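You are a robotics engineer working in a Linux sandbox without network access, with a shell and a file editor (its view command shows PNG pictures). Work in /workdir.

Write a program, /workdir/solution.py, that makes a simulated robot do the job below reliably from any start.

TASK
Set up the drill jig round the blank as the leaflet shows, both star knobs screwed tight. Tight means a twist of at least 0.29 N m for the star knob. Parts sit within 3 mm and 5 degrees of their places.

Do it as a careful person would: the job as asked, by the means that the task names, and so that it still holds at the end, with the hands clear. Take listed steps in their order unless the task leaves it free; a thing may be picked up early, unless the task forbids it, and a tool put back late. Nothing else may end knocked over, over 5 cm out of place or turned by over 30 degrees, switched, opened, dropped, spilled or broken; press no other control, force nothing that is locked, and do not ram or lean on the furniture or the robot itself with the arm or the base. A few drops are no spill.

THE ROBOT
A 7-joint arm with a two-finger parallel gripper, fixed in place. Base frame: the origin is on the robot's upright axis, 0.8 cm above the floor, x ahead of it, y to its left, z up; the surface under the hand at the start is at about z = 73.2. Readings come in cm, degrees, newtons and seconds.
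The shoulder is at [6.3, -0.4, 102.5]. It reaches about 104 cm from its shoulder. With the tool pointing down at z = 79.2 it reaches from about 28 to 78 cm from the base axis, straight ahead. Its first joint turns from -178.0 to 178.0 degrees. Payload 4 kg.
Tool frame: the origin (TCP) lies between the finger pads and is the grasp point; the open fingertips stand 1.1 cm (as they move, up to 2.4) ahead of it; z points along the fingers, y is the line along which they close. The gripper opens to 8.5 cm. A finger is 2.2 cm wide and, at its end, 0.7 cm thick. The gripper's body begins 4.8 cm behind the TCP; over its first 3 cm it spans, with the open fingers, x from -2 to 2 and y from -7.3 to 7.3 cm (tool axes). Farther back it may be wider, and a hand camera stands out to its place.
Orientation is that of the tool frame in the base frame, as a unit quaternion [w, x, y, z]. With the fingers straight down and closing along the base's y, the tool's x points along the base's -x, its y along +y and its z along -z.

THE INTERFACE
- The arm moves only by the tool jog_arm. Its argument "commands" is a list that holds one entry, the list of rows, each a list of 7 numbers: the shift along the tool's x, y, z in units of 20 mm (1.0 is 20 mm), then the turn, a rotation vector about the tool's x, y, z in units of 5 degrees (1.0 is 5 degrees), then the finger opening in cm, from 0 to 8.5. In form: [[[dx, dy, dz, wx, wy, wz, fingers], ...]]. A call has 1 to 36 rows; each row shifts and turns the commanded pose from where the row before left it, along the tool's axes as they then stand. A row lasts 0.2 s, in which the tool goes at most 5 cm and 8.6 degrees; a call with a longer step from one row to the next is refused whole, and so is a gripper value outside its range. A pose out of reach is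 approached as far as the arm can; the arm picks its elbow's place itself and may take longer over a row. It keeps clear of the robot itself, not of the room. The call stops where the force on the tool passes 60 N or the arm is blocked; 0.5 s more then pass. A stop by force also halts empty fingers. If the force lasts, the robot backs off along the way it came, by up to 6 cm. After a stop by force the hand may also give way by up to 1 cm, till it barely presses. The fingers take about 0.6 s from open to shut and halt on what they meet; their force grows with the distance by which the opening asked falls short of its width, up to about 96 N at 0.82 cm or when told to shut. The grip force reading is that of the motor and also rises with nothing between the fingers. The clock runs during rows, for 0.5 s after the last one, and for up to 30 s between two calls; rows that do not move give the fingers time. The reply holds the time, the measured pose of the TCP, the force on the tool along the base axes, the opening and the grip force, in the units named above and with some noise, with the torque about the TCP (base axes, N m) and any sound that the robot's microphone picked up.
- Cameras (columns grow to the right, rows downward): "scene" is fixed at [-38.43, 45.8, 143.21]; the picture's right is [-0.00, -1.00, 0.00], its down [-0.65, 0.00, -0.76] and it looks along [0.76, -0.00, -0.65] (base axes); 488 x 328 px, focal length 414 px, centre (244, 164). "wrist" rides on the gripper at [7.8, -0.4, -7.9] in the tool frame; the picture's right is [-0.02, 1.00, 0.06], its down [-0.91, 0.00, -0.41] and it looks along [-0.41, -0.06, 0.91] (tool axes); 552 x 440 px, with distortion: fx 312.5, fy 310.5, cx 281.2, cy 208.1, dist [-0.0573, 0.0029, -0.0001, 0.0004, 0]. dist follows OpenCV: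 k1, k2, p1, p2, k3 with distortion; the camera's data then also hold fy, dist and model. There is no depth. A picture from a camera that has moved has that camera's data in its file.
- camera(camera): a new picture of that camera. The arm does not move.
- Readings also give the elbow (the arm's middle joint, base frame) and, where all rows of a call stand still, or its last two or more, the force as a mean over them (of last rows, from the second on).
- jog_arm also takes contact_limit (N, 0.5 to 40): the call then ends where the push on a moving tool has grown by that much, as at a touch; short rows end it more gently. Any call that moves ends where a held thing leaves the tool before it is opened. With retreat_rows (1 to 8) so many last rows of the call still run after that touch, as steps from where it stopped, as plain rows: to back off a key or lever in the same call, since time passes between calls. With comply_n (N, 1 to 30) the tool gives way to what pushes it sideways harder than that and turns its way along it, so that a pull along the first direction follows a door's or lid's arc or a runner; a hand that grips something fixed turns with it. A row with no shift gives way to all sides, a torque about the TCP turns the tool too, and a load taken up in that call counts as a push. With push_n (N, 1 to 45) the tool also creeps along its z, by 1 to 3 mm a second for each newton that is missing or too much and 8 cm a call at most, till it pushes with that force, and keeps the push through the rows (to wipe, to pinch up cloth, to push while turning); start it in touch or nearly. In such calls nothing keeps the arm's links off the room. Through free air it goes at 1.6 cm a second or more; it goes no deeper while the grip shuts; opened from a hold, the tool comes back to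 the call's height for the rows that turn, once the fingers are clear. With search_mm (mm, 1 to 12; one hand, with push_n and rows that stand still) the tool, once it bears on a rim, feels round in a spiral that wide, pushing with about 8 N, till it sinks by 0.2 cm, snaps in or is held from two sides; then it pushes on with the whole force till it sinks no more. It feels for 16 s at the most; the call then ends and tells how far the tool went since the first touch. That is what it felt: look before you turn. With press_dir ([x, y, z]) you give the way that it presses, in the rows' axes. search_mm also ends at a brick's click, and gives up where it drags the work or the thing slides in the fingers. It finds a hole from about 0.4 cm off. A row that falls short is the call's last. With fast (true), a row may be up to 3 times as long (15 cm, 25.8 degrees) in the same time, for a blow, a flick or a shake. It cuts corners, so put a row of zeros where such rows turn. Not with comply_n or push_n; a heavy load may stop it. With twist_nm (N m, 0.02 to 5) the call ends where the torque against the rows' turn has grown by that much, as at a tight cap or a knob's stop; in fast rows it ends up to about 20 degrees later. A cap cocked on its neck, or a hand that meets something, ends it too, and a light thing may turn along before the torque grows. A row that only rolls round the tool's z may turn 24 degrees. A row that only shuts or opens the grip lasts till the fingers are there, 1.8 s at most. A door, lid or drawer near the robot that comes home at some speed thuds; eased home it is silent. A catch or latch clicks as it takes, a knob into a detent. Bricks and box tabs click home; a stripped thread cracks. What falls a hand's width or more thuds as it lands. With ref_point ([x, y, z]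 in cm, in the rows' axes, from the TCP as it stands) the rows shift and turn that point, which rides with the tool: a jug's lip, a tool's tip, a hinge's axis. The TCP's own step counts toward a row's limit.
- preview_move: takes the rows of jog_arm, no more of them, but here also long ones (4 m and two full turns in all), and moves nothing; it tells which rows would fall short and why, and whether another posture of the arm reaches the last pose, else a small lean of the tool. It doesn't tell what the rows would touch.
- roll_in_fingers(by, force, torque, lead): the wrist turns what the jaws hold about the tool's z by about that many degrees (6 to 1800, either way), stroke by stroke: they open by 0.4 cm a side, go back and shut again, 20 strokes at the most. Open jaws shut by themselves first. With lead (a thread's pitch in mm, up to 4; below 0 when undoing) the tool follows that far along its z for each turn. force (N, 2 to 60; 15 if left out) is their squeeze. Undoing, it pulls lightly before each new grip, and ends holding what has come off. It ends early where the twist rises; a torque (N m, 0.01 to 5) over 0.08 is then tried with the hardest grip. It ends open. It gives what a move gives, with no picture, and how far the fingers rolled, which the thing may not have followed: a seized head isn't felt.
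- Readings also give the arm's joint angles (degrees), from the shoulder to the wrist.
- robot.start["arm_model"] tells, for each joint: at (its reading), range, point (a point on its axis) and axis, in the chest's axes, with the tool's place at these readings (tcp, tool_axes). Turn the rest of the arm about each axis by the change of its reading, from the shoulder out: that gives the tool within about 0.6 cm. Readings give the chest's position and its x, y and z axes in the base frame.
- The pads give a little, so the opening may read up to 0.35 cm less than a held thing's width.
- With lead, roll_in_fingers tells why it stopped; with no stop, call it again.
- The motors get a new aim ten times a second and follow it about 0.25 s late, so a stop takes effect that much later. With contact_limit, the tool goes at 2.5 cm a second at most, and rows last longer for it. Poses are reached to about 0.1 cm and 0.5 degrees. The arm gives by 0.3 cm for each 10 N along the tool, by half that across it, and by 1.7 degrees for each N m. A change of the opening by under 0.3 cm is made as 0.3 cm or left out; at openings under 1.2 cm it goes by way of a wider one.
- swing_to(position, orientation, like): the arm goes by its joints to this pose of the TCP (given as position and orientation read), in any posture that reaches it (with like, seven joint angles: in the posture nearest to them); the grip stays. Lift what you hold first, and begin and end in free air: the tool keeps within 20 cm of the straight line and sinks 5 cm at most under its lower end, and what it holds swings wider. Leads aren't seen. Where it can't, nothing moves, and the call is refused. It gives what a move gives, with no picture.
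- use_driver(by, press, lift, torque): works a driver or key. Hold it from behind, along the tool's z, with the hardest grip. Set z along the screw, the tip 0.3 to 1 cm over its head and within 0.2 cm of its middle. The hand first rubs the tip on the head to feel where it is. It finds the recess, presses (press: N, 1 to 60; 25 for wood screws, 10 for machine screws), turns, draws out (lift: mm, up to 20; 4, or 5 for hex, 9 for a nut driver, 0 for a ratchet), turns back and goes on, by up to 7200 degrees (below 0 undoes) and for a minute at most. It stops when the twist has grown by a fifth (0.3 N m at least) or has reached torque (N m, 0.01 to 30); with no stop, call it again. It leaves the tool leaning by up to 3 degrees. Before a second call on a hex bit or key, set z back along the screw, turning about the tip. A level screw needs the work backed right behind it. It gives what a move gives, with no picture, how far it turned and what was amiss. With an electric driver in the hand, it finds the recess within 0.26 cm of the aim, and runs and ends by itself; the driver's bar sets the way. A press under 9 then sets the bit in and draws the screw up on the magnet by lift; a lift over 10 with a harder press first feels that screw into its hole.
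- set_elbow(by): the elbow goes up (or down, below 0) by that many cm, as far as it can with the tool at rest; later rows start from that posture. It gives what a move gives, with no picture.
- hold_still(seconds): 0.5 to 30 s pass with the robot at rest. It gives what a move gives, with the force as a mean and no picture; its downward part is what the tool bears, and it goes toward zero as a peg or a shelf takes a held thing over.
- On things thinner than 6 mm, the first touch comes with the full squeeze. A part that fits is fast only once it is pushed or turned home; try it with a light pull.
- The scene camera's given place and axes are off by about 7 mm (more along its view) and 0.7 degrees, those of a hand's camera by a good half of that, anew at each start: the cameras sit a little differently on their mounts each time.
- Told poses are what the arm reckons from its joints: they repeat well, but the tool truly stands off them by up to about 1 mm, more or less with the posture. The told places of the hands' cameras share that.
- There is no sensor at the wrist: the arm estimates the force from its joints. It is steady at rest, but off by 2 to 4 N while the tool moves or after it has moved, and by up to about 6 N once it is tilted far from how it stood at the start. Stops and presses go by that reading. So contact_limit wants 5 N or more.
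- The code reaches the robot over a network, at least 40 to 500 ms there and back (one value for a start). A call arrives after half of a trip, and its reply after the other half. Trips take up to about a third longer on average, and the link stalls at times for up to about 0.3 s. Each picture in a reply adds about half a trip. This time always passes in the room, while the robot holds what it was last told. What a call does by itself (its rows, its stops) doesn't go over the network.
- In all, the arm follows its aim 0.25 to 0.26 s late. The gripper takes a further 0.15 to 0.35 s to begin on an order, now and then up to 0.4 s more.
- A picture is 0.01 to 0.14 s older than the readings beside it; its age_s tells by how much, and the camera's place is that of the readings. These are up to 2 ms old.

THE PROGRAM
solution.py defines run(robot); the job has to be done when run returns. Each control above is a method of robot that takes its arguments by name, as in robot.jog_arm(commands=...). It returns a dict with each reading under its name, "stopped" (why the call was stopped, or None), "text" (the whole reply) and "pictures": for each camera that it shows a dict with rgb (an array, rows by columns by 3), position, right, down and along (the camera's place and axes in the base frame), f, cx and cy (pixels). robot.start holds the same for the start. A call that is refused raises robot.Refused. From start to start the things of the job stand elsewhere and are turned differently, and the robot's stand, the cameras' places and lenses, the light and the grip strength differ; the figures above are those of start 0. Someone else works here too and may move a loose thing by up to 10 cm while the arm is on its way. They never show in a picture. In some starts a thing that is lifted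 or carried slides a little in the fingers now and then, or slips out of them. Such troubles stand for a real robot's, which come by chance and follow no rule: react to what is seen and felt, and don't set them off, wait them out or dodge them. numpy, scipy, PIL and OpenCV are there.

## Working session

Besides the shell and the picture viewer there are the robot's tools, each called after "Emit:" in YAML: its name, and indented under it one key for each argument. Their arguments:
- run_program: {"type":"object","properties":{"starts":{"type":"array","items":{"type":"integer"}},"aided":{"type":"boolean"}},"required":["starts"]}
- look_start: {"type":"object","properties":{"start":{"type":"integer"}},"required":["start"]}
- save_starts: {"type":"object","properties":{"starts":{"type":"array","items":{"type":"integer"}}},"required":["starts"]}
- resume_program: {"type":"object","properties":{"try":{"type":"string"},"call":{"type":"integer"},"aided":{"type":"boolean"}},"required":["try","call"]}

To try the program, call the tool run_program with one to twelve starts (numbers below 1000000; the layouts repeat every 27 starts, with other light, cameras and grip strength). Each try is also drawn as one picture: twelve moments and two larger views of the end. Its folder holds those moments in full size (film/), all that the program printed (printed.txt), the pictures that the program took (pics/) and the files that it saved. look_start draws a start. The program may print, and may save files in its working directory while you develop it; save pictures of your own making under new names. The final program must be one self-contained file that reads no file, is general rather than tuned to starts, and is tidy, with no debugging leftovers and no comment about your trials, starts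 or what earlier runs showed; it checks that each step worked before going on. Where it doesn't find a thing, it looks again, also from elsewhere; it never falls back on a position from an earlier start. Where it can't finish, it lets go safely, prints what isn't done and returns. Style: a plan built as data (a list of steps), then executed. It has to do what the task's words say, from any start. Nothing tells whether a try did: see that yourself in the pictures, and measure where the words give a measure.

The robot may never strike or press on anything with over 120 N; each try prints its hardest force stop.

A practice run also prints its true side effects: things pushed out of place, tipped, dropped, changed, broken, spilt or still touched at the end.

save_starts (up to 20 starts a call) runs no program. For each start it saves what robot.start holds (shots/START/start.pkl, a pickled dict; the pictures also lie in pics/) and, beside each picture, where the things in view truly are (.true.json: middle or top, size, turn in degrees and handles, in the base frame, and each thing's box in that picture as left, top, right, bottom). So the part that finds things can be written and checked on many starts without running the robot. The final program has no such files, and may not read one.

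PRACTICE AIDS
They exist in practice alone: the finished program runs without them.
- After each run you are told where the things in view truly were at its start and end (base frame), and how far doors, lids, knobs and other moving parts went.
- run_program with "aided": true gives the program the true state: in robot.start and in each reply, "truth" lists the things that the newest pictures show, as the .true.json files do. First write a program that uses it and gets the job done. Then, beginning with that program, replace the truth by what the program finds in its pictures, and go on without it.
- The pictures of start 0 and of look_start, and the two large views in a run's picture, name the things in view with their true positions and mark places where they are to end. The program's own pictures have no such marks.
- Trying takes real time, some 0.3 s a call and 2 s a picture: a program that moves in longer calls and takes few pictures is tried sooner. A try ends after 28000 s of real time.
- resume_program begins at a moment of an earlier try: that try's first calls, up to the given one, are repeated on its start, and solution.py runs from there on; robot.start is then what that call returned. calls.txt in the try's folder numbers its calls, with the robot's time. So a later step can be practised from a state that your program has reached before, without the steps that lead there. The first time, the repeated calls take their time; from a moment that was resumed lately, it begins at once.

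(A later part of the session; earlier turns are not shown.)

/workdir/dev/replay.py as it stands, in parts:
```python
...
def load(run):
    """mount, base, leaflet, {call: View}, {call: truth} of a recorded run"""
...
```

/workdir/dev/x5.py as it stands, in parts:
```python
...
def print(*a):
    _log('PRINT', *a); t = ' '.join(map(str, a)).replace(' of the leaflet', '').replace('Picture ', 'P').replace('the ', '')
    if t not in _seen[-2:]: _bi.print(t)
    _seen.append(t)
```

```bash
cd /workdir && cat src/c_arm.py
```

```text
# ---------------------------------------------------------------- the arm

WRIST = ((3.9, -7.5), (4.8, -13))   # its radius behind a z of the tool
BUMPS = (((8.3, 0, -9), 3), ((6, 3, -13.5), 2.4), ((6, -3, -13.5), 2.4), ((-3.6, 0, -9.3), 2.8))  # balls round the cameras and a plug


def hand_axes(azimuth, tilt=0., lean=0.):
    """Fingers down, the camera toward the azimuth; tilt swings the fingers that way, lean across it."""
    return Rotation.from_euler("ZYX", [azimuth, -tilt, lean + 180], degrees=True).as_matrix()


def hand_angles(axes):
    azimuth, pitch, roll = Rotation.from_matrix(axes).as_euler("ZYX", degrees=True)
    return np.array([azimuth, -pitch, wrap(roll - 180)])


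def hand_boxes(opening):
    """The gripper as boxes in the tool's frame: half their size in x and y, and their front in z."""
    pad, tip = opening / 2, tip_reach(opening)
    return ((1.1, pad + .75, tip), (1.1, pad + 1.4, tip - .8), (1.1, pad + 2.2, tip - 2.2),
            (2, pad + 3.2, tip - 3.6), (2, pad / 2 + 5.2, -3.6), (2, pad / 4.5 + 6.4, -5))


@cache
def hand_skin(opening):
    """Points on the hand, in the tool's frame."""
    points = [[i * x, j * y, z] for x, y, z in hand_boxes(opening) for i in (-1, 0, 1) for j in (-1, 1)]
    points += product((-2, 2), np.arange(-4.5, 5, 1.8), (-4.8, -7))
    rings = [ring((z - back) * UP, radius) for radius, z in WRIST for back in (0, 2.5, 5)]
    rings += [ring(centre + size * np.sin(a) * UP, size * np.cos(a)) for centre, size in BUMPS for a in (.2, .8, 1.3)]
    return np.vstack([points, np.vstack(rings)[::7, :3]])


def hand_gaps(pose, points, opening, width=None):
    """How far points are from the hand, with its fingers anywhere between an opening and a width."""
    p = pose.local(points)
    x, y, z = np.abs(p[:, 0]), np.abs(p[:, 1]), p[:, 2]
    between = np.minimum((width or opening) / 2 - y, z + 5)
    gaps = [np.max([x - half, y - far, z - front, -8.8 - z, between], 0) for half, far, front in hand_boxes(opening)]
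    gaps += [np.maximum(np.hypot(x, y) - radius, z - front) for radius, front in WRIST]
    return np.min(gaps + [norm(p - centre) - size for centre, size in BUMPS], 0)


class Arm:
    """Moves the tool and keeps what it holds, in the tool's frame."""

    def __init__(self, robot):
        self.robot, self.held, self.fingers = robot, None, WIDE
        self.note(robot.start)
        self.mount = Mount(robot.start, robot.start["pictures"]["wrist"])
        model = robot.start["arm_model"]
        joints = np.array(model["point"])
        self.shoulder = np.array([*joints[0, :2], joints[1, 2]]) + robot.start["chest position"]
        self.upper, self.fore, self.hand = norm(np.diff([*joints[1::2], model["tcp"]], axis=0))

    def note(self, reading):
        self.pose, self.opening, self.joints = tool_pose(reading), reading["opening"], reading["joint angles"]
        if self.held and (self.opening < self.held.width - .7 or "left the tool" in reading["text"]):
            name, self.held = self.held.kind.name, None
            raise Trouble(f"the {name} left the fingers")
        return reading

    def bearing(self, point):
        return heading(point - self.shoulder)

    def overreach(self, pose):
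        return norm(pose.backed(self.hand).at - self.shoulder) - (self.upper + self.fore - .8)

    def twist(self, pose):
        """How far the camera is turned from pointing away from the robot."""
        return wrap(heading(pose.axes[:, 0]) - self.bearing(pose.at))

    def cramp(self, pose):
        """By how many degrees a joint would go too far, or the wrist be too straight, with the elbow up."""
        wrist = pose.backed(self.hand).at - self.shoulder
        upper, fore, span = self.upper, self.fore, norm(wrist)
        shoulder = arccos(wrist[2] / span) - arccos((upper ** 2 + span ** 2 - fore ** 2) / (2 * upper * span))
        elbow = arccos((span ** 2 - upper ** 2 - fore ** 2) / (2 * upper * fore))
        under, _, forearm = (rot_z(heading(wrist)) @ turn([0, shoulder + elbow, 0])).T @ pose.axes
        return max(6 - shoulder, elbow - 139, arccos(forearm[2]) - 111, arccos(under[2]) - 84, abs(heading(forearm)) - 150)

    def reaches(self, pose, rise=0.):
        near = max(self.overreach(pose), self.overreach(pose.raised(rise))) <= 0
        return near and abs(self.twist(pose)) < 125 and self.cramp(pose) < -5

    def within_reach(self, pose):
        """The pose, tilted less and drawn toward the robot as far as need be."""
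        while self.cramp(pose) > 0 and pose.axes[2, 2] > -.99:
            pose = Pose(pose.at, turn(2 * np.cross(UP, pose.axes[:, 2])) @ pose.axes)
        while self.overreach(pose) > 0:
            pose = Pose(pose.at - .2 * rot_z(self.bearing(pose.at))[:, 0], pose.axes)
        return pose

    def plumb(self, point, ahead):
        """The pose with a point so far ahead of the TCP, the hand turned as now and as upright as the reach allows."""
        level, upright = rot_z(self.bearing(point))[:, 1], hand_axes(heading(self.pose.axes[:, 0]))
        poses = [Pose(point, turn(-tilt * level) @ upright).backed(ahead) for tilt in np.arange(0, 20, .5)]
        return next((pose for pose in poses if self.overreach(pose) < 0), poses[-1])

    def path(self, goals, stride):
        """Poses a row apart that lead through the goals, turning the way that the last joint allows."""
        def numbers(pose):
            azimuth = self.bearing(pose.at) + middle + wrap(self.twist(pose) - middle)
            return np.array([*pose.at, azimuth, *hand_angles(pose.axes)[1:]])

        middle, poses = np.clip(wrap(self.twist(self.pose) - self.joints[6]), -40, 40), [self.pose]
        for goal in goals:
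            a, b = numbers(poses[-1]), numbers(goal)
            count = int(max(norm((b - a)[:3]) / stride, np.abs(b - a)[3:].sum() / 8.2)) + 1
            poses += [Pose(x[:3], hand_axes(*x[3:])) for x in np.linspace(a, b, count + 1)[1:]]
        return poses

    def jog(self, rows, **options):
        rows = [[*map(float, row), float(self.fingers)] for row in rows]
        return self.note(self.robot.jog_arm(commands=[rows], **options))

    def follow(self, goals, stride, **options):
        """Go through poses; tell why the tool was stopped, if it was."""
        poses = self.path(goals, stride)
        rows = [[*a.local(b.at) / 2, *Rotation.from_matrix(a.axes.T @ b.axes).as_rotvec(degrees=True) / 5]
                for a, b in zip(poses, poses[1:])]
        stops = (self.jog(rows[first:first + 36], **options)["stopped"] for first in range(0, len(rows), 36))
        return next(filter(None, stops), None)

    def move(self, *goals, stride=4.):
        """Go through poses in free air. After a push the arm's aim lies deeper than the tool, which takes a second go."""
        for rest in (goals, goals[-1:]):
            stopped = self.follow(rest, stride)
            if stopped:
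                raise Trouble(f"the arm {stopped}")
            if not .4 < norm(self.pose.at - goals[-1].at) < 4.5:
                break
        if norm(self.pose.at - goals[-1].at) > .7:
            raise Trouble("the arm fell short of its goal")

    def touches(self, goal, force, stride=.14):
        """Go to a pose; tell whether a push of that force ended the move."""
        stride = max(stride, norm(goal.at - self.pose.at) / 35)
        return bool(self.follow([goal], stride, contact_limit=force))

    def lower(self, height, force, stride=.14):
        """Go straight down to a height, or till the push has grown to a force."""
        self.touches(self.pose.raised(height - self.pose.at[2]), force, stride)

    def nudge(self, shift):
        return self.jog(np.tile([*shift @ self.pose.axes / 4, 0, 0, 0], (2, 1)))

    def bear_down(self, height, force):
        """Press down to a height or up to a force, steering against the arm's sideways give; then ease off."""
        start = aim = self.pose.at
        for _ in range(28):
            shift = (start - self.pose.at) * [1, 1, 0] - rot_z(self.bearing(start)) @ [.04, 0, .22]
            reading, aim = self.nudge(shift), aim + shift
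            if reading["stopped"]:
                return
            if self.pose.at[2] < height or reading["wrist_force"][2] > force:
                break
        self.nudge(self.pose.at - aim)

    def rise(self, distance, stride=1.5):
        self.move(self.within_reach(self.pose.raised(distance)), stride=stride)

    def push(self, force, rows, **options):
        """Press straight down during rows."""
        return self.jog(rows, push_n=force, press_dir=(-UP @ self.pose.axes).tolist(), **options)

    def right_elbow(self):
        """Bring the elbow back up if it has wandered sideways."""
        if abs(self.joints[2]) > 30:
            with suppress(self.robot.Refused):
                self.note(self.robot.set_elbow(by=30))

    def grip(self, opening):
        self.fingers = min(opening, WIDE)
        self.jog(np.zeros((1, 6)))

    def release(self):
        self.held = None
        self.grip(self.opening + 1.1)

    def look(self):
        return View(self.robot.camera(camera="wrist")["pictures"]["wrist"], self.mount, self.opening)

    def viewpoint(self, target, distance, azimuth, tilt):
        """The pose whose camera has a point in the middle of its picture."""
        axes = hand_axes(azimuth, tilt)
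        return Pose(target - axes @ (distance * self.mount.axes[:, 2] + self.mount.at), axes)
```

```bash
cd /workdir && cat src/d_bench.py
```

```text
# ---------------------------------------------------------------- the bench

class Bench:
    """Knows where things are, and moves the arm among them."""

    def __init__(self, arm):
        self.arm = arm
        self.base = self.leaflet = self.table = None
        self.loose, self.done = [], []
        self.clutter = np.zeros((0, 3))

    @property
    def level(self):
        return self.base.at[2] if self.base else TABLE_GUESS

    def seat(self, step):
        return replace(self.base, kind=step.kind, at=self.base.world(step.seat))

    def jig(self):
        return [self.base] + [self.seat(step) for step in self.done]

    def obstacles(self, near, distance=22, skip=None):
        """Points on the known things round a place."""
        points = np.vstack([self.leaflet.points] + [body.skin() for body in self.jig() + self.loose if body is not skip])
        return points[norm((points - near)[:, :2]) < distance]

    def relief(self, margin):
        """A function that tells how high things stand within a margin round points."""
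        def cells(points):
            return tuple(np.moveaxis((2 * (points - self.base.at)[..., :2] + 140).round().astype(int).clip(0, 280), -1, 0))

        tops, heights = np.vstack([self.obstacles(self.base.at, 65), self.clutter]), np.full((281, 281), self.level)
        np.maximum.at(heights, cells(tops), tops[:, 2])
        heights = ndimage.maximum_filter(heights, int(4 * margin) + 1)
        return lambda points: heights[cells(points)]

    def route(self, poses, load, margin):
        """Bend a straight path sideways and upward into the lowest short one that keeps a load off all things."""
        relief, places, tolls = self.relief(margin), [], []
        shifts = np.outer(np.arange(-30, 31) / 2, rot_z(heading(poses[-1].at - poses[0].at))[:, 1])
        for pose in poses:
            points = pose.world(load) + shifts[:, None]
            lifts = (relief(points) + margin - points[..., 2]).max(1).clip(0)
            places.append(pose.at + shifts + np.outer(lifts, UP))
            brink = (5 - self.table.margin(points[:, -1])).clip(0) if self.arm.held else 0
            tolls.append(1 + (lifts - lifts.min()) / 2 + brink + 10 * self.arm.overreach(Pose(places[-1], pose.axes)).clip(0))
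        totals, choices = 1e6 * norm(shifts), []
        for before, after, toll in zip(places, places[1:], tolls[1:]):
            lengths = norm((after[:, None] - before)[..., :2])
            sums = totals + np.hypot(lengths, margin) * toll[:, None] + 1e6 * (lengths > 2 * margin)
            totals = sums.min(1)
            choices.append(sums.argmin(1))
        lanes = [len(shifts) // 2]
        for choice in reversed(choices):
            lanes.insert(0, choice[lanes[0]])
        count = np.arange(len(poses))
        places = np.array(places)[count, lanes]
        places[:, 2] = np.max(places[:, 2] - 1.5 * margin * (np.abs(count - count[:, None]) - .5).clip(0), 1)
        return [self.arm.within_reach(Pose(place, pose.axes)) for place, pose in zip(places, poses)]

    def travel(self, goal):
        """Take the empty hand to a pose, well over the top of the jig."""
        arm = self.arm
        arm.right_elbow()
        poses = [pose.raised(max(0, self.level + 15 - pose.at[2])) for pose in arm.path([goal], 3.5)]
        arm.move(*(self.route(poses, hand_skin(WIDE), 2.5) if self.leaflet else poses), goal, stride=4.5)

    def carry(self, goal):
        """Take the held part to a pose slowly and no higher than need be, so that a fall does no harm."""
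        arm = self.arm
        poses = [pose.raised(self.level - pose.at[2]) for pose in arm.path([goal], 1.3)]
        load = np.vstack([hand_skin(arm.held.width), arm.held.skin(), arm.held.middle])
        arm.move(*self.route(poses, load, 1.5 if arm.held.kind.block else 1), goal, stride=2)

    def view_from(self, target, distance, azimuth, tilt):
        """Look at a point, with less tilt if the arm would be cramped."""
        poses = [self.arm.viewpoint(target, distance, azimuth, less) for less in range(tilt, -1, -2)]
        self.travel(self.arm.within_reach(next((pose for pose in poses if self.arm.cramp(pose) < -8), poses[-1])))
        return self.arm.look()

    def sight_base(self):
        """A first view of the base: where the scene camera shows it, or else anywhere round the hand."""
        arm, height = self.arm, TABLE_GUESS + BASE.face
        scene = View(arm.robot.camera(camera="scene")["pictures"]["scene"])
        spotted = spot_base(scene, Chart(arm.shoulder, np.eye(3), 100, 100, .3), height)
        sweep = [arm.shoulder * [1, 1, 0] + rot_z(arm.bearing(arm.pose.at) + angle) @ [56, 0, height]
                 for angle in (0, 25, -25, 50, -50)]
        for place in ([spotted.top] if spotted else []) + sweep:
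            view = self.view_from(place, 38, arm.bearing(place), 20)
            base = outline_base(view, place)
            if base:
                return view, base
        raise Trouble("the jig base was not found")

    def find_jig(self):
        """Find the base, calibrate the hand camera on it and find the leaflet."""
        arm, sights = self.arm, [self.sight_base()]
        top, outward = sights[0][1].top, arm.bearing(sights[0][1].at)
        for side, tilt in ((0, 24), (-110, 0), (-50, 0), (50, 0), (110, 0)):
            view = self.view_from(top - rot_z(outward + side)[:, 0], 25, outward + side, tilt)
            sights.append((view, outline_base(view, top)))
        views, sights = [view for view, _ in sights], [sight for sight in sights if sight[1]]
        base = calibrate(arm.mount, sights)
        if len(sights) < 4 or base.match < .75:
            raise Trouble("the views of the jig base do not agree")
        self.base, self.leaflet = base, find_leaflet(views, base, outward)
        if not self.leaflet:
            raise Trouble("the leaflet was not found")

    def survey(self):
        """Look the whole table over for the jig, the parts that are still needed and other things."""
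        if not self.leaflet:
            self.find_jig()
        leaflet, views, self.arm.fingers = self.leaflet, [], WIDE
        for depth, side, tilt in ((-6, 9, 30), (-4, 27, 32), (-24, 24, 10), (-24, 8, 24),
                                  (-24, -8, 8), (-24, -24, 24), (-4, -27, 32), (-6, -9, 30)):
            views.append(self.view_from(leaflet.at + leaflet.axes @ [depth, side, 0], 31, heading(leaflet.axes[:, 0]), tilt))
            views[-1].mask(leaflet.points)
        chart = Chart(leaflet.at - 10 * leaflet.axes[:, 0], leaflet.axes, 30, 46, .12)
        first, self.table = not self.table, self.table or Table(views, chart, self.base)
        self.follow_jig(views, chart)
        wanted = [step.kind for step in PLAN if step not in self.done]
        found = find_parts(views, chart, self.base, self.table, wanted)
        self.loose = [body for body in self.loose if body.tip] + [body for body in found if first or any(
            old.kind is body.kind and not old.tip and norm(old.at - body.at) < 1 for old in self.loose)]
        self.clutter = find_clutter(views, chart, [self.base] + self.loose, self.table)
        places = [body.middle for body in found + [self.seat(PLAN[len(self.done)])] if body not in self.loose]
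        for kind in wanted:
            if sum(body.kind is kind for body in self.loose) < wanted.count(kind):
                self.hunt(kind, views, chart, places)
                self.clutter = find_clutter(views, chart, [self.base] + self.loose, self.table)

    def follow_jig(self, views, chart):
        """Find the base anew if it has been shifted."""
        field = chart.edge_field(views, self.base.top[2])
        tries = [fit(body, views, [.5, .5, 0, 0, 0, 2]) for body in [self.base] + candidates(chart, field, self.base, 3)]
        best = max(tries, key=lambda body: body.match)
        if norm(best.at - self.base.at) > .4 or abs(wrap(best.yaw - self.base.yaw, 180)) > 2:
            self.base = replace(best, axes=rot_z(self.base.yaw + wrap(best.yaw - self.base.yaw, 180)))

    def hunt(self, kind, views, chart, places):
        """Seek a part that has fallen or been moved, and look closely at the likeliest places."""
        model, known, seen = replace(self.base, kind=kind), self.jig() + self.loose, []
        places = spot_colour(model, views, chart, known, self.table)[:8] + places
        guesses = [find_fallen(model, place, views, self.table, known, 6) for place in places]
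        while guesses and len(seen) < 3 and all(body.match < .68 for body in seen):
            guess = max(guesses, key=lambda body: body.match)
            guesses = [body for body in guesses if norm(body.middle - guess.middle) > 1.5 and body.match > guess.match - .15]
            seen.append(self.inspect(guess))
        best = max(seen, key=lambda body: body.match, default=None)
        if best and best.match > .55:
            self.loose.append(best)

    def inspect(self, guess):
        """A part near a guess, in whatever attitude close views from three sides show."""
        arm, place, options = self.arm, guess.middle, []
        points = self.obstacles(place, 35)
        for side, tilt in product(range(-100, 101, 25), range(0, 61, 12)):
            pose = arm.viewpoint(place, 22 + guess.size / 2, arm.bearing(place) + side, tilt)
            sight = pose.axes @ arm.mount.axes[:, 2]
            screened = norm(self.leaflet.points[:, None] - place + np.outer(range(4, 22, 2), sight)).min() < 1.5
            if arm.reaches(pose) and not screened and hand_gaps(pose, points, WIDE).min(initial=9) > 2:
                options.append((tilt * (1 + abs(side) / 100), sight, pose))
        if len(options) < 3:
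            return guess
        chosen = max(combinations(options, 3), key=lambda three: min(
            .6, *(norm(a[1] - b[1]) for a, b in combinations(three, 2))) - sum(option[0] for option in three) / 600)
        views, arm.fingers = [], WIDE
        for _, _, pose in chosen:
            self.travel(pose)
            views.append(arm.look())
        model, known = replace(self.base, kind=guess.kind), self.jig() + self.loose
        spots = spot_colour(model, views, Chart(place, np.eye(3), 7, 7, .12), known, self.table)[:2]
        body = max((find_fallen(model, spot, views, self.table, known, 16)
                    for spot in [place] + [spot for spot in spots if norm(spot - place) > guess.size / 2]),
                   key=lambda body: body.match)
        if body.kind in (PIN, SPACER, WASHER) and body.tip > 110:
            body = body.flipped()
        if body.tip < (2 if body.kind.block else 8):
            body = body.posed(body.middle, rot_z(body.yaw))
        gap = body.skin()[:, 2].min() - self.level
        return replace(body, at=body.at - gap * (gap < .3) * UP)

    def refind(self, part, view):
        """A loose part as a close view shows it, or None if it is no longer there."""
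        if part.tip:
            seen = fit(part, [view], [.3, .3], (8, 5, 3, 2))
            return part if seen.match > .35 and norm(seen.at - part.at) < .5 else None
        chart = Chart(part.at, np.eye(3), part.size + 3, part.size + 3, .08)
        near = norm((chart.points - part.at)[..., :2]) < 1.5
        found = [fit(body, [view], [.5, .5, 0, 0, 0, 3 * bool(part.kind.block or part.kind.lobes)], (4, 3, 2, 2))
                 for body in [part] + candidates(chart, chart.edge_field([view, view], part.top[2]), part, 2, near)]
        found = [body if norm(body.at - part.at) < .4 else confirm(body, [view], self.table) for body in found]
        best = max(found, key=lambda body: body.match)
        return best if best.match > .45 else None

    def track_jig(self, view):
        """Bring the base up to date with a close view."""
        others = self.jig()[1:] + ([view.tool.carry(self.arm.held)] if self.arm.held else [])
        base = replace(self.base, match=0.)
        for x, y, yaw in product((0, -.9, .9), (0, -.9, .9), (0, -5, 5)):
            guess = self.base.moved(np.array([x, y, 0, 0, 0, yaw, 0]), self.base.axes)
            guess = fit(guess, [view], [.5, .5, .05, 0, 0, 2], (10, 6, 3, 2), others)
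            if guess.match > base.match + .08:
                base = guess
            if base.match > .8:
                break
        if base.match < .5:
            raise Trouble("the jig is not where it was")
        self.base = replace(base, at=np.array([*base.at[:2], self.level]))
        return base

    def free_spots(self, size):
        """Spots for a part on the table, the roomiest and nearest first."""
        chart = Chart(self.table.at, self.table.axes, *self.table.half, 1)
        spots = chart.points + self.level * UP
        room = np.minimum(ndimage.distance_transform_edt(self.relief(.5)(spots) <= self.level), self.table.margin(spots) - 2)
        far = norm((spots - self.arm.shoulder)[..., :2])
        cost = norm(spots - self.arm.pose.at) - 12 * np.minimum(room - size, 3) + 5 * (far - 63).clip(0)
        good = (room > 1.9) & (far > 36) & (far < 73) & (np.indices(far.shape).sum(0) % 2 == 0)
        return spots[good][np.argsort(cost[good])]
```

```bash
cd /workdir && python3 -c "
import pickle,glob,numpy as np,os
np.set_printoptions(precision=0,suppress=True,linewidth=200)
for s in sorted(os.listdir('shots'),key=int):
    d=pickle.load(open(f'shots/{s}/start.pkl','rb'))
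    print(s,np.array(d['position']),np.array(d['joint angles']))
"; for f in runs/01[6-9]*/log.txt; do echo -n "$f "; grep -m1 'J\[' $f | sed 's/.*\(set_\|jog_\).*-> <\(\[[^]]*\]\).*J/\1 \2 J/'; done; tail -n 30 /tmp/m0.txt | cut -c1-200; tail -n 30 /tmp/m1.txt | cut -c1-200
```

```text
0 [ 39.  29. 104.] [ 34.  19. -10.  85.   3.  76. 136.]
1 [ 31.  38. 106.] [ 57.  20.   2.  80.  -1.  80. 125.]
2 [ -3.  45. 102.] [ 93.  22. -13.  84.   5.  75.  74.]
3 [  8.  37. 108.] [87.  8. -1. 92.  0. 80. 93.]
4 [ 47.  10. 102.] [-22.  26. -53.  89.  21.  75. 147.]
5 [ 46.   2. 107.] [-45.  41. -94.  86.  41.  95. 135.]
6 [ 45.   8. 107.] [-32.  24. -66.  86.  22.  84. 146.]
7 [ 23.  40. 102.] [ 65.  18.  -2.  89.   1.  73. 112.]
8 [ 26.  38. 107.] [ 60.  16.  -3.  82.   1.  81. 117.]
9 [ 44.  32. 105.] [ 39.  26.  -2.  71.   1.  83. 139.]
10 [ 12.  49. 101.] [84. 27.  1. 78. -0. 75. 98.]
11 [ 43.   8. 109.] [-41.  26. -81.  87.  26.  89. 141.]
12 [ -2.  46. 102.] [94. 23. -8. 83.  3. 74. 78.]
13 [ 49. -20. 102.] [   1.   26.   40.   82.  -17.   78. -140.]
14 [ -8.  45. 100.] [ 94.  26. -19.  84.   9.  72.  66.]
15 [ -9.  45. 101.] [ 94.  26. -22.  82.  10.  74.  63.]
16 [ 27.  37. 108.] [ 60.  16.  -2.  81.   1.  83. 118.]
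17 [ 46.  30. 106.] [ 32.  26.  -8.  70.   4.  84. 141.]
18 [ 42.   9. 107.] [-39.  24. -76.  92.  24.  83. 141.]
19 [ 45.  10. 106.] [-29.  24. -65.  88.  22.  82. 143.]
20 [11. 41. 99.] [82. 17. -0. 96.  0. 67. 97.]
21 [ 14.  46. 105.] [ 81.  22.   2.  78.  -1.  80. 100.]
22 [ 40.  22. 109.] [  8.  16. -33.  82.   9.  85. 139.]
23 [ 19.  38. 105.] [ 70.  13.  -1.  90.   0.  77. 110.]
24 [ 46.   5. 104.] [-36.  25. -64.  91.  23.  78. 150.]
25 [ 17.  43. 108.] [ 75.  18.   1.  78.  -0.  84. 105.]
26 [ 11.  36. 110.] [81.  7. -2. 89.  0. 84. 98.]
27 [ 36.  29. 102.] [ 41.  16.  -4.  92.   1.  71. 135.]
28 [ 16.  43. 108.] [ 77.  18.   2.  78.  -0.  84. 104.]
29 [ 34.  30. 100.] [ 48.  16.   0.  96.  -0.  68. 133.]
30 [ 15.  43. 104.] [ 74.  19.  -5.  84.   2.  77. 100.]
31 [ 46.   4. 106.] [-37.  23. -63.  88.  21.  82. 153.]
32 [ 48.   7. 102.] [-25.  26. -52.  88.  21.  76. 151.]
33 [ 46.   5. 106.] [-36.  23. -63.  88.  21.  82. 153.]
54 [11. 44. 99.] [80. 22. -4. 89.  2. 69. 95.]
55 [ 43.  16. 110.] [-20.  23. -64.  82.  21.  88. 136.]
56 [ 12.  46. 101.] [80. 23. -4. 84.  2. 74. 96.]
81 [ 19.  42. 107.] [ 73.  18.   0.  80.  -0.  82. 108.]
82 [  0.  42. 109.] [96. 15. -2. 81.  1. 84. 81.]
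83 [  9.  45. 103.] [85. 20. -2. 85.  0. 75. 93.]
runs/016_start14/log.txt jog_ [ 36.84  63.41 103.12] J[68 42 10 50 -9 68  4]
runs/016_start22/log.txt set_ [ 40.41  21.97 109.39] J[  8  16 -33  82   9  85 139]
runs/016_start23/log.txt jog_ [ 39.74  48.45 103.09] J[ 74  27  29  81 -17  56  11]
runs/016_start27/log.txt jog_ [ 39.94  55.32 103.58] J[ 69  34  20  66 -14  62   9]
runs/016_start28/log.txt jog_ [ 41.89  44.42 103.19] J[ 73  24  32  85 -17  55  12]
runs/016_start29/log.txt jog_ [ 33.29  53.23 103.39] J[ 77  27  23  78 -15  57  11]
runs/016_start30/log.txt jog_ [ 31.79  51.18 102.69] J[ 77  24  21  84 -12  54   8]
runs/016_start32/log.txt set_ [ 48.3    7.41 102.27] J[ -9  20 -26  89   9  73 162]
runs/016_start33/log.txt set_ [ 45.73   4.65 106.25] J[-24  17 -41  88  11  79 162]
runs/016_start4/log.txt set_ [ 47.45   9.54 102.08] J[ -7  20 -27  90   9  73 158]
runs/016_start41/log.txt jog_ [ 37.09  59.32 103.36] J[ 69  37  15  61 -12  64   8]
runs/016_start8/log.txt jog_ [ 47.71  43.04 103.4 ] J[ 62  28  27  78 -18  58  16]
runs/017_start122/log.txt jog_ [ 35.51  66.38 102.73] J[ 74  47  22  43 -18  72   5]
runs/017_start14/log.txt jog_ [ 36.92  63.39 102.97] J[68 43 10 50 -9 68  4]
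runs/017_start19/log.txt set_ [ 44.79  10.27 105.97] J[-20  19 -48  88  14  80 151]
runs/017_start20/log.txt jog_ [ 32.26  47.72 103.54] J[ 80  20  27  89 -14  54  14]
runs/017_start21/log.txt jog_ [ 51.21  42.   103.09] J[ 63  31  35  74 -23  60  15]
runs/017_start25/log.txt jog_ [ 49.88  43.63 102.93] J[ 64  31  34  75 -22  59  15]
runs/017_start29/log.txt jog_ [ 33.29  53.23 103.39] J[ 77  27  23  78 -15  57  11]
runs/017_start32/log.txt set_ [ 48.3    7.4  102.27] J[ -9  20 -26  89   9  73 162]
runs/017_start33/log.txt set_ [ 45.73   4.65 106.25] J[-24  17 -41  88  11  79 162]
runs/017_start41/log.txt jog_ [ 37.13  59.35 103.35] J[ 69  37  15  60 -12  64   8]
runs/017_start68/log.txt set_ [ -7.14  36.97 109.02] J[ 67  19 -59  85  17  85  54]
runs/017_start95/log.txt jog_ [ 36.65  60.37 103.25] J[ 74  39  25  59 -20  66  12]
runs/018_start100/log.txt jog_ [ 41.32  45.8  103.08] J[ 73  26  32  83 -19  56  15]
runs/018_start101/log.txt jog_ [ 26.37  49.81 103.5 ] J[78 18 13 90 -5 52  1]
runs/018_start102/log.txt jog_ [ 48.83  40.55 103.18] J[ 62  27  30  80 -18  57  13]
runs/018_start103/log.txt set_ [ 45.43   7.08 105.04] J[-25  19 -47  90  14  78 156]
runs/018_start104/log.txt set_ [ 45.75   4.65 104.99] J[-24  17 -41  90  12  77 162]
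runs/018_start105/log.txt jog_ [ 57.31  31.7  103.71] J[ 52  29  35  77 -22  60  17]
runs/018_start106/log.txt jog_ [ 49.57  44.67 103.61] J[ 65  32  35  72 -23  62  16]
runs/018_start107/log.txt jog_ [ 55.86  27.73 103.66] J[ 53  25  38  84 -23  57  20]
runs/018_start108/log.txt jog_ [ 41.05  50.85 102.97] J[ 73  31  30  75 -20  59  13]
runs/018_start109/log.txt jog_ [ 42.2   40.4  103.43] J[ 66  20  25  90 -12  53   8]
runs/018_start110/log.txt jog_ [ 29.07  52.3  103.38] J[76 23 15 84 -7 54  4]
runs/018_start149/log.txt jog_ [ 36.93  63.03 103.45] J[ 72  43  21  50 -17  69  10]
runs/019_start106/log.txt jog_ [ 49.56  44.73 103.51] J[ 66  32  35  72 -24  62  15]
runs/019_start108/log.txt jog_ [ 41.03  50.87 102.94] J[ 72  31  29  75 -19  59  14]
runs/019_start111/log.txt jog_ [ 34.07  52.58 103.25] J[ 79  27  27  79 -16  57  10]
runs/019_start112/log.txt set_ [ 42.8   16.89 110.83] J[  1  15 -31  80   8  87 148]
runs/019_start113/log.txt set_ [ 45.21   8.39 103.66] J[ -1  15 -17  92   4  74 164]
runs/019_start114/log.txt jog_ [ 32.5   41.85 103.41] J[74 14 20 96 -6 53  1]
runs/019_start115/log.txt set_ [ 43.72   4.05 109.48] J[-31  14 -47  86  10  84 164]
runs/019_start116/log.txt jog_ [ 42.73  41.4  103.02] J[58 21 12 88 -5 52  0]
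runs/019_start117/log.txt set_ [ -4.65  37.3  109.58] J[ 81  13 -32  85   7  84  68]
runs/019_start118/log.txt set_ [ 45.86   3.6  102.02] J[155 -16 145  96   9  71 168]
runs/019_start120/log.txt jog_ [ 36.51  40.59 103.82] J[68 14 19 95 -6 51  3]
runs/019_start122/log.txt jog_ [ 35.44  66.38 102.71] J[ 74  47  22  43 -17  72   5]
.....................
.....................
.....................
.....................
.....................
.....................
.....................
.....................
.....................
.....................
.....................
..............
  11 [85.7 41.1] r90 lf[10. 25.] yaw67 the gold bush cannot be reached
......
.....................
.....................
.....
  14 [16.3 80.1] r81 lf[-6. 27.] yaw69 the blank cannot be reached
...............
.....................
.....................
.....................
.....................
.....................
.....................
.....................
.....................
.....................
......
  24 [50.5 60.8] r75 lf[-11.  27.] yaw83 the blank cannot be reached
..............
.....................
.....................
```

Emit:
save_starts:
  starts: [118,150,151,152,153,154,155,156,157,158,159,160,161,162,163,164,165,166,167,168]

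```text
shots/118: start.pkl, pics/000_scene.true.json, pics/000_wrist.true.json
shots/150: start.pkl, pics/000_scene.true.json, pics/000_wrist.true.json
shots/151: start.pkl, pics/000_scene.true.json, pics/000_wrist.true.json
shots/152: start.pkl, pics/000_scene.true.json, pics/000_wrist.true.json
shots/153: start.pkl, pics/000_scene.true.json, pics/000_wrist.true.json
shots/154: start.pkl, pics/000_scene.true.json, pics/000_wrist.true.json
shots/155: start.pkl, pics/000_scene.true.json, pics/000_wrist.true.json
shots/156: start.pkl, pics/000_scene.true.json, pics/000_wrist.true.json
shots/157: start.pkl, pics/000_scene.true.json, pics/000_wrist.true.json
shots/158: start.pkl, pics/000_scene.true.json, pics/000_wrist.true.json
shots/159: start.pkl, pics/000_scene.true.json, pics/000_wrist.true.json
shots/160: start.pkl, pics/000_scene.true.json, pics/000_wrist.true.json
shots/161: start.pkl, pics/000_scene.true.json, pics/000_wrist.true.json
shots/162: start.pkl, pics/000_scene.true.json, pics/000_wrist.true.json
shots/163: start.pkl, pics/000_scene.true.json, pics/000_wrist.true.json
shots/164: start.pkl, pics/000_scene.true.json, pics/000_wrist.true.json
shots/165: start.pkl, pics/000_scene.true.json, pics/000_wrist.true.json
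shots/166: start.pkl, pics/000_scene.true.json, pics/000_wrist.true.json
shots/167: start.pkl, pics/000_scene.true.json, pics/000_wrist.true.json
shots/168: start.pkl, pics/000_scene.true.json, pics/000_wrist.true.json
```

```bash
cd /workdir && cat src/e_job.py
```

```text
# ---------------------------------------------------------------- the work

def top_grips(part, level):
    """Poses of the tool, with their cost, that take a part from its upper side."""
    kind = part.kind
    if kind.block:
        ways = product((0, 180), (0, -4, 4), (0, 3), (kind.low,))
    else:
        ways = product(range(0, 360, 6), (0,), (0,), (kind.low, kind.face - .6) if kind is SPACER else (kind.low,))
    for (azimuth, lean, slide, low), tilt in product(ways, range(-16 * bool(part.tip), 53, 4)):
        axes = part.axes @ hand_axes(azimuth, tilt, lean)
        spot = part.world(low * UP - slide * rot_z(azimuth)[:, 0])
        pose = Pose(spot - axes @ [-min(tilt, 15) / 30, 0, tip_reach(part.width)], axes)
        short = max(0, level + .12 - pose.world(hand_skin(part.width))[:, 2].min())
        yield abs(tilt) + 4 * abs(lean) + 3 * slide + 12 * (low - kind.low), pose.raised(short)


def side_grips(part, level):
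    """Poses of the tool, with their cost, that take a toppled round part by its head or by its two ends."""
    if part.endwise:
        spot = part.at + part.width / 2 * part.axes[:, 2]
        ways = [hand_axes(heading(part.axes[:, 2]) + side, tilt) for side, tilt in product((-90, 90), range(-48, 61, 4))]
    else:
        _, _, foot, top = part.kind.head
        spot = part.world(max((foot + top) / 2, top - 1) * UP)
        ways = [part.axes @ hand_axes(heading(part.axes[2]) + azimuth, tilt)
                for azimuth, tilt in product(range(0, 360, 10), range(24, 337, 4))]
    for axes in ways:
        if axes[2, 2] < -.3 and abs(axes[2, 1]) < .55:
            for depth, side in product((.9, .7, .55, .45, .35, .26), (0, .5, -.5, 1, -1)):
                pose = Pose(spot - axes @ [side * (1.1 - depth), 0, tip_reach(part.width) - depth], axes)
                if min(pose.world(hand_skin(gap))[:, 2].min() for gap in (part.width, part.opening)) > level + .12:
                    yield arccos(-axes[2, 2]) / 3 + 30 * abs(axes[2, 1]) - 15 * depth, pose


class Fitter:
    """Carries out the steps of the plan."""

    def __init__(self, robot):
        self.arm = Arm(robot)
        self.bench = Bench(self.arm)
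        self.tried = []     # the lines along which the fingers failed to close on the present part

    def best_pose(self, options, part, rise, least, extra=lambda pose: 0):
        """The cheapest of (cost, pose) options round a part, counting the room for the hand; the pose may be None."""
        arm, rated, best = self.arm, [], (np.inf, None)
        points = self.bench.obstacles(part.at, skip=part)
        points = points[points[:, 2] > part.skin()[:, 2].min() + (-.3 if part.tip else max(part.kind.low, 0) + .3)]
        clutter = self.bench.clutter
        clutter = clutter[(norm(clutter - part.at) < 16) & (clutter[:, 2] > self.bench.level + (1 if part.kind.block else .6))]
        for cost, pose in options:
            gap = hand_gaps(pose, points, part.opening, part.width).min(initial=9) if arm.reaches(pose, rise) else -9
            if gap > least:
                crowding = 25 * max(0, .9 - gap) ** 2 + 300 * max(0, -gap)
                crowding += 1.2 * np.sqrt(np.sum(hand_gaps(pose, clutter, part.opening) < .3))
                rated.append((cost + crowding + abs(arm.twist(pose)) / 30, pose))
        for cost, pose in sorted(rated, key=lambda option: option[0]):
            if cost < best[0]:
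                best = min(best, (cost + extra(pose), pose), key=lambda option: option[0])
        return best

    def placing(self, held, target, rise, extra=lambda pose: 0):
        """The best pose of the tool that holds a part at a target, turned round the upright as its shape allows."""
        options = []
        for spin in range(0, 360, 180 if held.kind.block else 12):
            axes = rot_z(spin) @ target.axes @ held.axes.T
            options.append((0, Pose(target.middle - axes @ held.middle, axes)))
        return self.best_pose(options, target, rise, .1, extra)[1]

    def fits_in(self, held, step):
        """Whether a part held this way can go straight to its seat."""
        most = 9 if step.screw else 34 if held.kind.block else 18
        return 180 - held.tip < most and self.placing(held, self.bench.seat(step), step.entry + 1) is not None

    @staticmethod
    def resting(held):
        """The attitude in which a held part can be put on the table: upright, else lying, else on its head; or None."""
        sideways = turn([0, 90, 0]) @ rot_z(-heading(held.axes[2]))
        for axes in [np.eye(3)] if held.kind.block else [np.eye(3), sideways, np.diag([1., -1, -1])]:
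            up = axes[2] @ held.axes.T
            fall = .7 if held.kind is WASHER or axes is sideways else -.05
            if min(held.skin() @ up) < min(hand_skin(held.width) @ up) + fall and up[2] < -.35:
                return axes
        return None

    def pick(self, part, step):
        """Take a loose part, by the grip that needs the fewest changes on the way to its seat."""
        def detour(pose):
            held = pose.take(part)
            if self.fits_in(held, step):
                return 0
            axes = self.resting(held)
            if axes is None:
                return np.inf
            return 80 - 60 * axes[2, 2] + .7 * max(0, arccos(-axes[2] @ held.axes[2]) - 45)

        arm, bench = self.arm, self.bench
        grips = top_grips if part.tip < 40 or part.kind.block else side_grips
        ends = (False, True) if grips is side_grips and 50 < part.tip < 130 else (False,)
        options = []
        for part.play, part.endwise in product((1.3, .7), ends):
            ways = ((cost + 40 * sum((pose.axes[:, 1] @ line) ** 4 for line in self.tried), pose)
                    for cost, pose in grips(part, bench.level))
            cost, pose = self.best_pose(ways, part, 3, -.8, detour)
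            options.append((cost - 30 * part.play + 40 * part.endwise, pose, part.play, part.endwise))
        _, pose, part.play, part.endwise = min(options, key=lambda option: option[0])
        if not pose:
            bench.loose.remove(part)
            raise Trouble(f"the {part.kind.name} cannot be reached")
        arm.fingers = WIDE if part.kind.block else part.opening + 1
        bench.travel(arm.within_reach(pose.raised(4.5)))
        seen = bench.refind(part, arm.look())
        bench.loose.remove(part)
        if not seen:
            raise Trouble(f"the {part.kind.name} is not where it was")
        change = rot_z(wrap(seen.yaw - part.yaw, 180) if part.kind.block else 0)
        pose = Pose(seen.at + change @ (pose.at - part.at), change @ pose.axes)
        arm.fingers = seen.opening
        self.tried.append(pose.axes[:, 1])
        arm.touches(pose.raised(3), 12, stride=.4)
        if arm.touches(pose, 12, stride=.4) and arm.pose.at[2] > pose.at[2] + .3:
            raise Trouble(f"the fingers met something on their way to the {part.kind.name}")
        self.close_on(seen)
        self.tried.clear()

    def close_on(self, part):
        """Shut the fingers, which centre the part and square it to the pads."""
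        arm = self.arm
        arm.grip(0)
        if not -.45 < arm.opening - part.width < .3:
            raise Trouble(f"the fingers missed the {part.kind.name}")
        held = arm.pose.take(part)
        _, breadth, axis = held.axes.T
        across = breadth if part.kind.block else axis if part.endwise else [0, 1, 0] - axis[1] * axis
        square = np.degrees(np.cross(across * np.sign(across[1]) / norm(across), [0, 1, 0]))
        arm.held = held.posed(held.middle * [1, 0, 1], turn(square) @ held.axes)

    def set_down(self):
        """Put the held part on a free spot: upright if the grip allows, else lying square to the robot."""
        def blocked(points):
            return np.any(relief(points) > np.maximum(points[:, 2] - .3, bench.level))

        def awkwardness(pose):
            if blocked(pose.world(np.vstack([hand_skin(held.opening), held.skin()]))):
                return np.inf
            if target.tip != 90 or not choosy:
                return 0
            regrip = Pose(target.middle, hand_axes(heading(-pose.carry(held).axes[:, 2]), 52)).backed(2.4)
            askew = abs(abs(arm.twist(regrip)) - 70)
            easy = askew < 30 and arm.reaches(regrip, 3) and not blocked(regrip.world(hand_skin(held.opening)))
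            return askew if easy else np.inf

        arm, bench, held = self.arm, self.bench, self.arm.held
        axes, relief = self.resting(held), bench.relief(.5)
        for choosy, spot in product((True, False), bench.free_spots(held.size)):
            target = held.posed(spot, np.eye(3) if axes is None else axes)
            if held.kind.block:
                target = held.posed(spot, rot_z(arm.bearing(spot)))
            target.at[2] += bench.level - target.skin()[:, 2].min()
            pose = self.placing(held, target, 3, awkwardness)
            if pose:
                break
        else:
            raise Trouble(f"there is no free spot for the {held.kind.name}")
        bench.carry(pose.raised(1))
        arm.lower(pose.at[2] - .3, 6, stride=.1)
        arm.release()
        arm.rise(4, stride=1)
        part = bench.inspect(pose.carry(held)) if target.tip else pose.carry(held)
        if part.kind is PIN and part.axes[:, 2] @ pose.carry(held).axes[:, 2] < -.5:
            part = part.flipped()
        if part.match > .45:
            bench.loose.append(part)

    def see_held(self, view):
        """Find how the part sits in the fingers. Only a large part shows how far it has slid down."""
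        held = view.tool.carry(self.arm.held)
        block, lobes = held.kind.block, held.kind.lobes
        slack = [.5, .06, .4, .3, 4, .7] if block else [.4, .05, 0, 0, 0, 4 * bool(lobes)]
        tries = [fit(replace(held, at=held.at + view.tool.axes @ [x, 0, z]), [view], slack,
                     (12, 7, 4, 2) if block else (8, 5, 3, 2), frame=view.tool.axes)
                 for x in (0, -.45, .45) for z in ((0, .4, .8) if block else (0,))]
        best = max(tries, key=lambda body: body.match - norm(body.at - held.at) / 10)
        if best.match > .35:
            self.arm.held = view.tool.take(best)

    def aligned(self, target):
        """The nearest pose of the tool with the held part upright in a target's place."""
        held = self.arm.pose.carry(self.arm.held)
        lean = np.degrees(np.cross(held.axes[:, 2], UP))
        change = turn(lean * (norm(lean) > (0 if held.kind.block else 2)))
        if held.kind.block:
            change = rot_z(wrap(target.yaw - held.yaw, 180)) @ change
        return Pose(target.at + change @ (self.arm.pose.at - held.at), change @ self.arm.pose.axes)

    def insert(self, step):
        """Bring the held part over its seat, feel it in and push it home."""
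        arm, bench = self.arm, self.bench
        entry = step.entry * bench.base.scale
        for attempt in range(5):
            pose = self.placing(arm.held, bench.seat(step), entry + 1,
                                lambda pose: step.screw * max(0, 35 - arm.twist(pose)) / 10)
            if not pose:
                raise Trouble(f"the {step.kind.name} cannot be put in as it is held")
            (arm.move if attempt else bench.carry)(pose.raised(entry + 1))
            view = arm.look()
            self.see_held(view)
            bench.track_jig(view)
            goal = self.aligned(bench.seat(step))
            home, rim = goal.at[2], goal.at[2] + entry
            arm.move(goal.raised(entry + .8), stride=1)
            arm.lower(rim - min(entry, 1.2), 8)
            if arm.pose.at[2] > rim + .25 and not step.kind.block and not attempt:
                arm.held.at += (arm.pose.at[2] - rim) * UP
            elif step.screw:
                if self.start_thread():
                    return
            else:
                if step.press_fit:
                    arm.bear_down(rim - .4, 24)
                if arm.pose.at[2] > rim - .28:
                    arm.push(10, np.zeros((4, 6)), search_mm=3 + attempt)
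                if arm.pose.at[2] < rim - (.05 if attempt > 1 else .2):
                    arm.lower(home - 1, 12)
                    if step.press_fit or arm.pose.at[2] > home + .3:
                        arm.bear_down(home, 42 if step.press_fit else 18 + 4 * attempt)
                if arm.pose.at[2] < (rim - .3 if step.press_fit else home + .55):
                    return
            arm.rise(rim + 1 - arm.pose.at[2], stride=.6)
        raise Trouble(f"the {step.kind.name} does not go in")

    def start_thread(self):
        """Turn the held knob onto its stud; tell whether it then resists a light pull."""
        arm = self.arm
        arm.push(8, np.tile([0, 0, 0, 0, 0, min(2, (arm.joints[6] + 165) / 100)], (20, 1)))
        height = arm.pose.at[2]
        arm.rise(.1)
        arm.touches(arm.pose.raised(1.1), 5, stride=.06)
        return arm.pose.at[2] < height + .15

    def tighten(self, step):
        """Screw the knob down its stud till it is snug, then wrench it tight."""
        arm, seat = self.arm, self.bench.seat(step)
        star, ahead = seat.top, tip_reach(seat.width) - 1.15 * seat.scale
        for _ in range(20):
            arm.touches(arm.plumb(star, ahead), 12, stride=.5)
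            reading = arm.note(arm.robot.roll_in_fingers(by=1080, force=20, torque=SNUG, lead=PITCH))
            arm.fingers, star[:2] = arm.opening, arm.pose.world(ahead * UP)[:2]
            if reading["stopped"] and self.wrench() > TIGHT:
                return
        raise Trouble("the star knob does not get tight")

    def wrench(self):
        """Turn the knob by small steps and tell the twist it takes. Bearing on it keeps the jig from turning along."""
        arm, twists = self.arm, []
        if arm.joints[6] < -110:
            arm.jog(np.tile([0, 0, 0, 0, 0, -4], (3, 1)))
        arm.grip(0)
        arm.push(30, np.zeros((6, 6)))
        for count in range(1, 19):
            twists.append(arm.push(30, np.outer([1, 0, 0], [0, 0, 0, 0, 0, .4]))["moment"][2])
            twist = sum(twists[-4:]) / 4
            if twist > 1.4 * TIGHT or (count > 7 and twist < .4 * TIGHT):
                break
        arm.release()
        arm.rise(2)
        return twist

    def press(self, step):
        """Press a part home with the fingertips flat on its face; tell how high it then stands over its seat."""
        arm, seat = self.arm, self.bench.seat(step)
        opening = {PIN: 1.1, SPACER: 1.4, WASHER: 1.4}.get(step.kind, 0) * seat.scale
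        pose = arm.plumb(seat.top, tip_reach(opening))
        for clear in (.75, 1.3, step.entry + .5):
            arm.move(pose.raised(clear), stride=1)
            arm.grip(opening)
            if arm.opening < opening + .3:
                break
            arm.grip(seat.opening)
        arm.lower(pose.at[2] - .8, 8)
        arm.bear_down(pose.at[2] - .35, 44)
        height = arm.pose.at[2] - pose.at[2]
        if step.kind is PIN:
            self.check_tip(seat)
        arm.grip(seat.opening)
        return height

    def check_tip(self, pin):
        """Feel that a pin's thin end is the upper one."""
        self.arm.grip(0)
        if .87 < self.arm.opening / pin.scale < 1.2:
            self.arm.grip(pin.opening)
            self.bench.loose.append(pin.flipped())
            raise Trouble("the locating pin is upside down")

    def proud(self, step):
        """Rise, and tell how high a part stands over its seat."""
        self.arm.rise(max(step.entry, 2) + 2)
        view = self.arm.look()
        self.bench.track_jig(view)
        seat = self.bench.seat(step)
        tries = [fit(replace(seat, at=seat.at + height * UP, axes=rot_z(seat.yaw + spin)), [view],
                     [.04, .04, .4, 0, 0, 10 if seat.kind.lobes else .3], (6, 4, 2), self.bench.jig())
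                 for height in np.arange(0, min(step.entry, 2) + .1, .3)
                 for spin in range(0, 60 if seat.kind.lobes else 1, 15)]
        best = max(tries, key=lambda body: body.match)
        if best.match < .45 or norm((best.at - seat.at)[:2]) > .3:
            raise Trouble(f"the {step.kind.name} is not in its seat")
        return best.at[2] - seat.at[2]

    def on_seat(self, part, step):
        """Whether a loose part happens to stand in a step's seat, or right over it."""
        seat = self.bench.seat(step)
        askew = max(part.tip, abs(wrap(part.yaw - seat.yaw, 180))) > 3 if part.kind.block else part.tip > 18
        return part.kind is step.kind and not askew and norm((part.middle - seat.at)[:2]) < .35

    def hover(self, step):
        """Bring the open fingers over a seat."""
        seat = self.bench.seat(step)
        _, pose = self.best_pose(top_grips(seat, self.bench.level), seat, 1, -.3)
        if not pose:
            raise Trouble(f"the seat of the {step.kind.name} cannot be reached")
        self.arm.fingers = seat.opening
        self.bench.travel(pose.raised(1))

    def fetch(self, step):
        """Get a part for a step into a grip that suits its seat, or else hover over the one that is there."""
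        arm, bench = self.arm, self.bench
        for _ in range(6):
            parts = [body for body in bench.loose if body.kind is step.kind
                     and not any(self.on_seat(body, other) for other in PLAN if other is not step)]
            if not parts:
                raise Trouble(f"no {step.kind.name} is in sight")
            part = min(parts, key=lambda body: (not self.on_seat(body, step), not body.tip, bench.base.distance(body.at)))
            if self.on_seat(part, step):
                bench.loose.remove(part)
                self.hover(step)
                return
            self.pick(part, step)
            if self.fits_in(arm.held, step):
                return
            self.set_down()
        raise Trouble(f"no grip suits the {step.kind.name}")

    def attempt(self, step):
        """Put a part in, and check its height by sight or, where that leaves a doubt, by touch."""
        self.fetch(step)
        if self.arm.held:
            self.insert(step)
            self.arm.release()
        for again in range(3):
            if step.screw:
                self.tighten(step)
            height = self.press(step) if step.press_fit or (again and not step.screw) else self.proud(step)
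            if -.3 < height < .2:
                return
        raise Trouble(f"the {step.kind.name} is {height:+.1f} cm off its height")

    def let_go(self):
        """Put down whatever is held and lift the open hand clear."""
        arm = self.arm
        for _ in range(2):
            with suppress(Trouble, arm.robot.Refused):
                if arm.held:
                    self.set_down()
        with suppress(Trouble, arm.robot.Refused):
            if arm.fingers == 0:
                arm.release()
            arm.rise(max(0, self.bench.level + 18 - arm.pose.at[2]), stride=2)

    def carry_out(self, step):
        """Do a step; after a trouble, look the table over and try again."""
        for again in range(8):
            try:
                if again or not self.bench.table:
                    self.bench.survey()
                self.attempt(step)
                self.bench.done.append(step)
                return True
            except (Trouble, self.arm.robot.Refused) as trouble:
                print(f"Picture {step.panel} of the leaflet: {trouble}.")
                self.let_go()
        return False


def run(robot):
    fitter = Fitter(robot)
    for step in PLAN:
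        if not fitter.carry_out(step):
            print("Stopped. Not fitted:", ", ".join(left.kind.name for left in PLAN[PLAN.index(step):]))
            return
    fitter.let_go()
    print("The jig is set up and both knobs are tight.")
```

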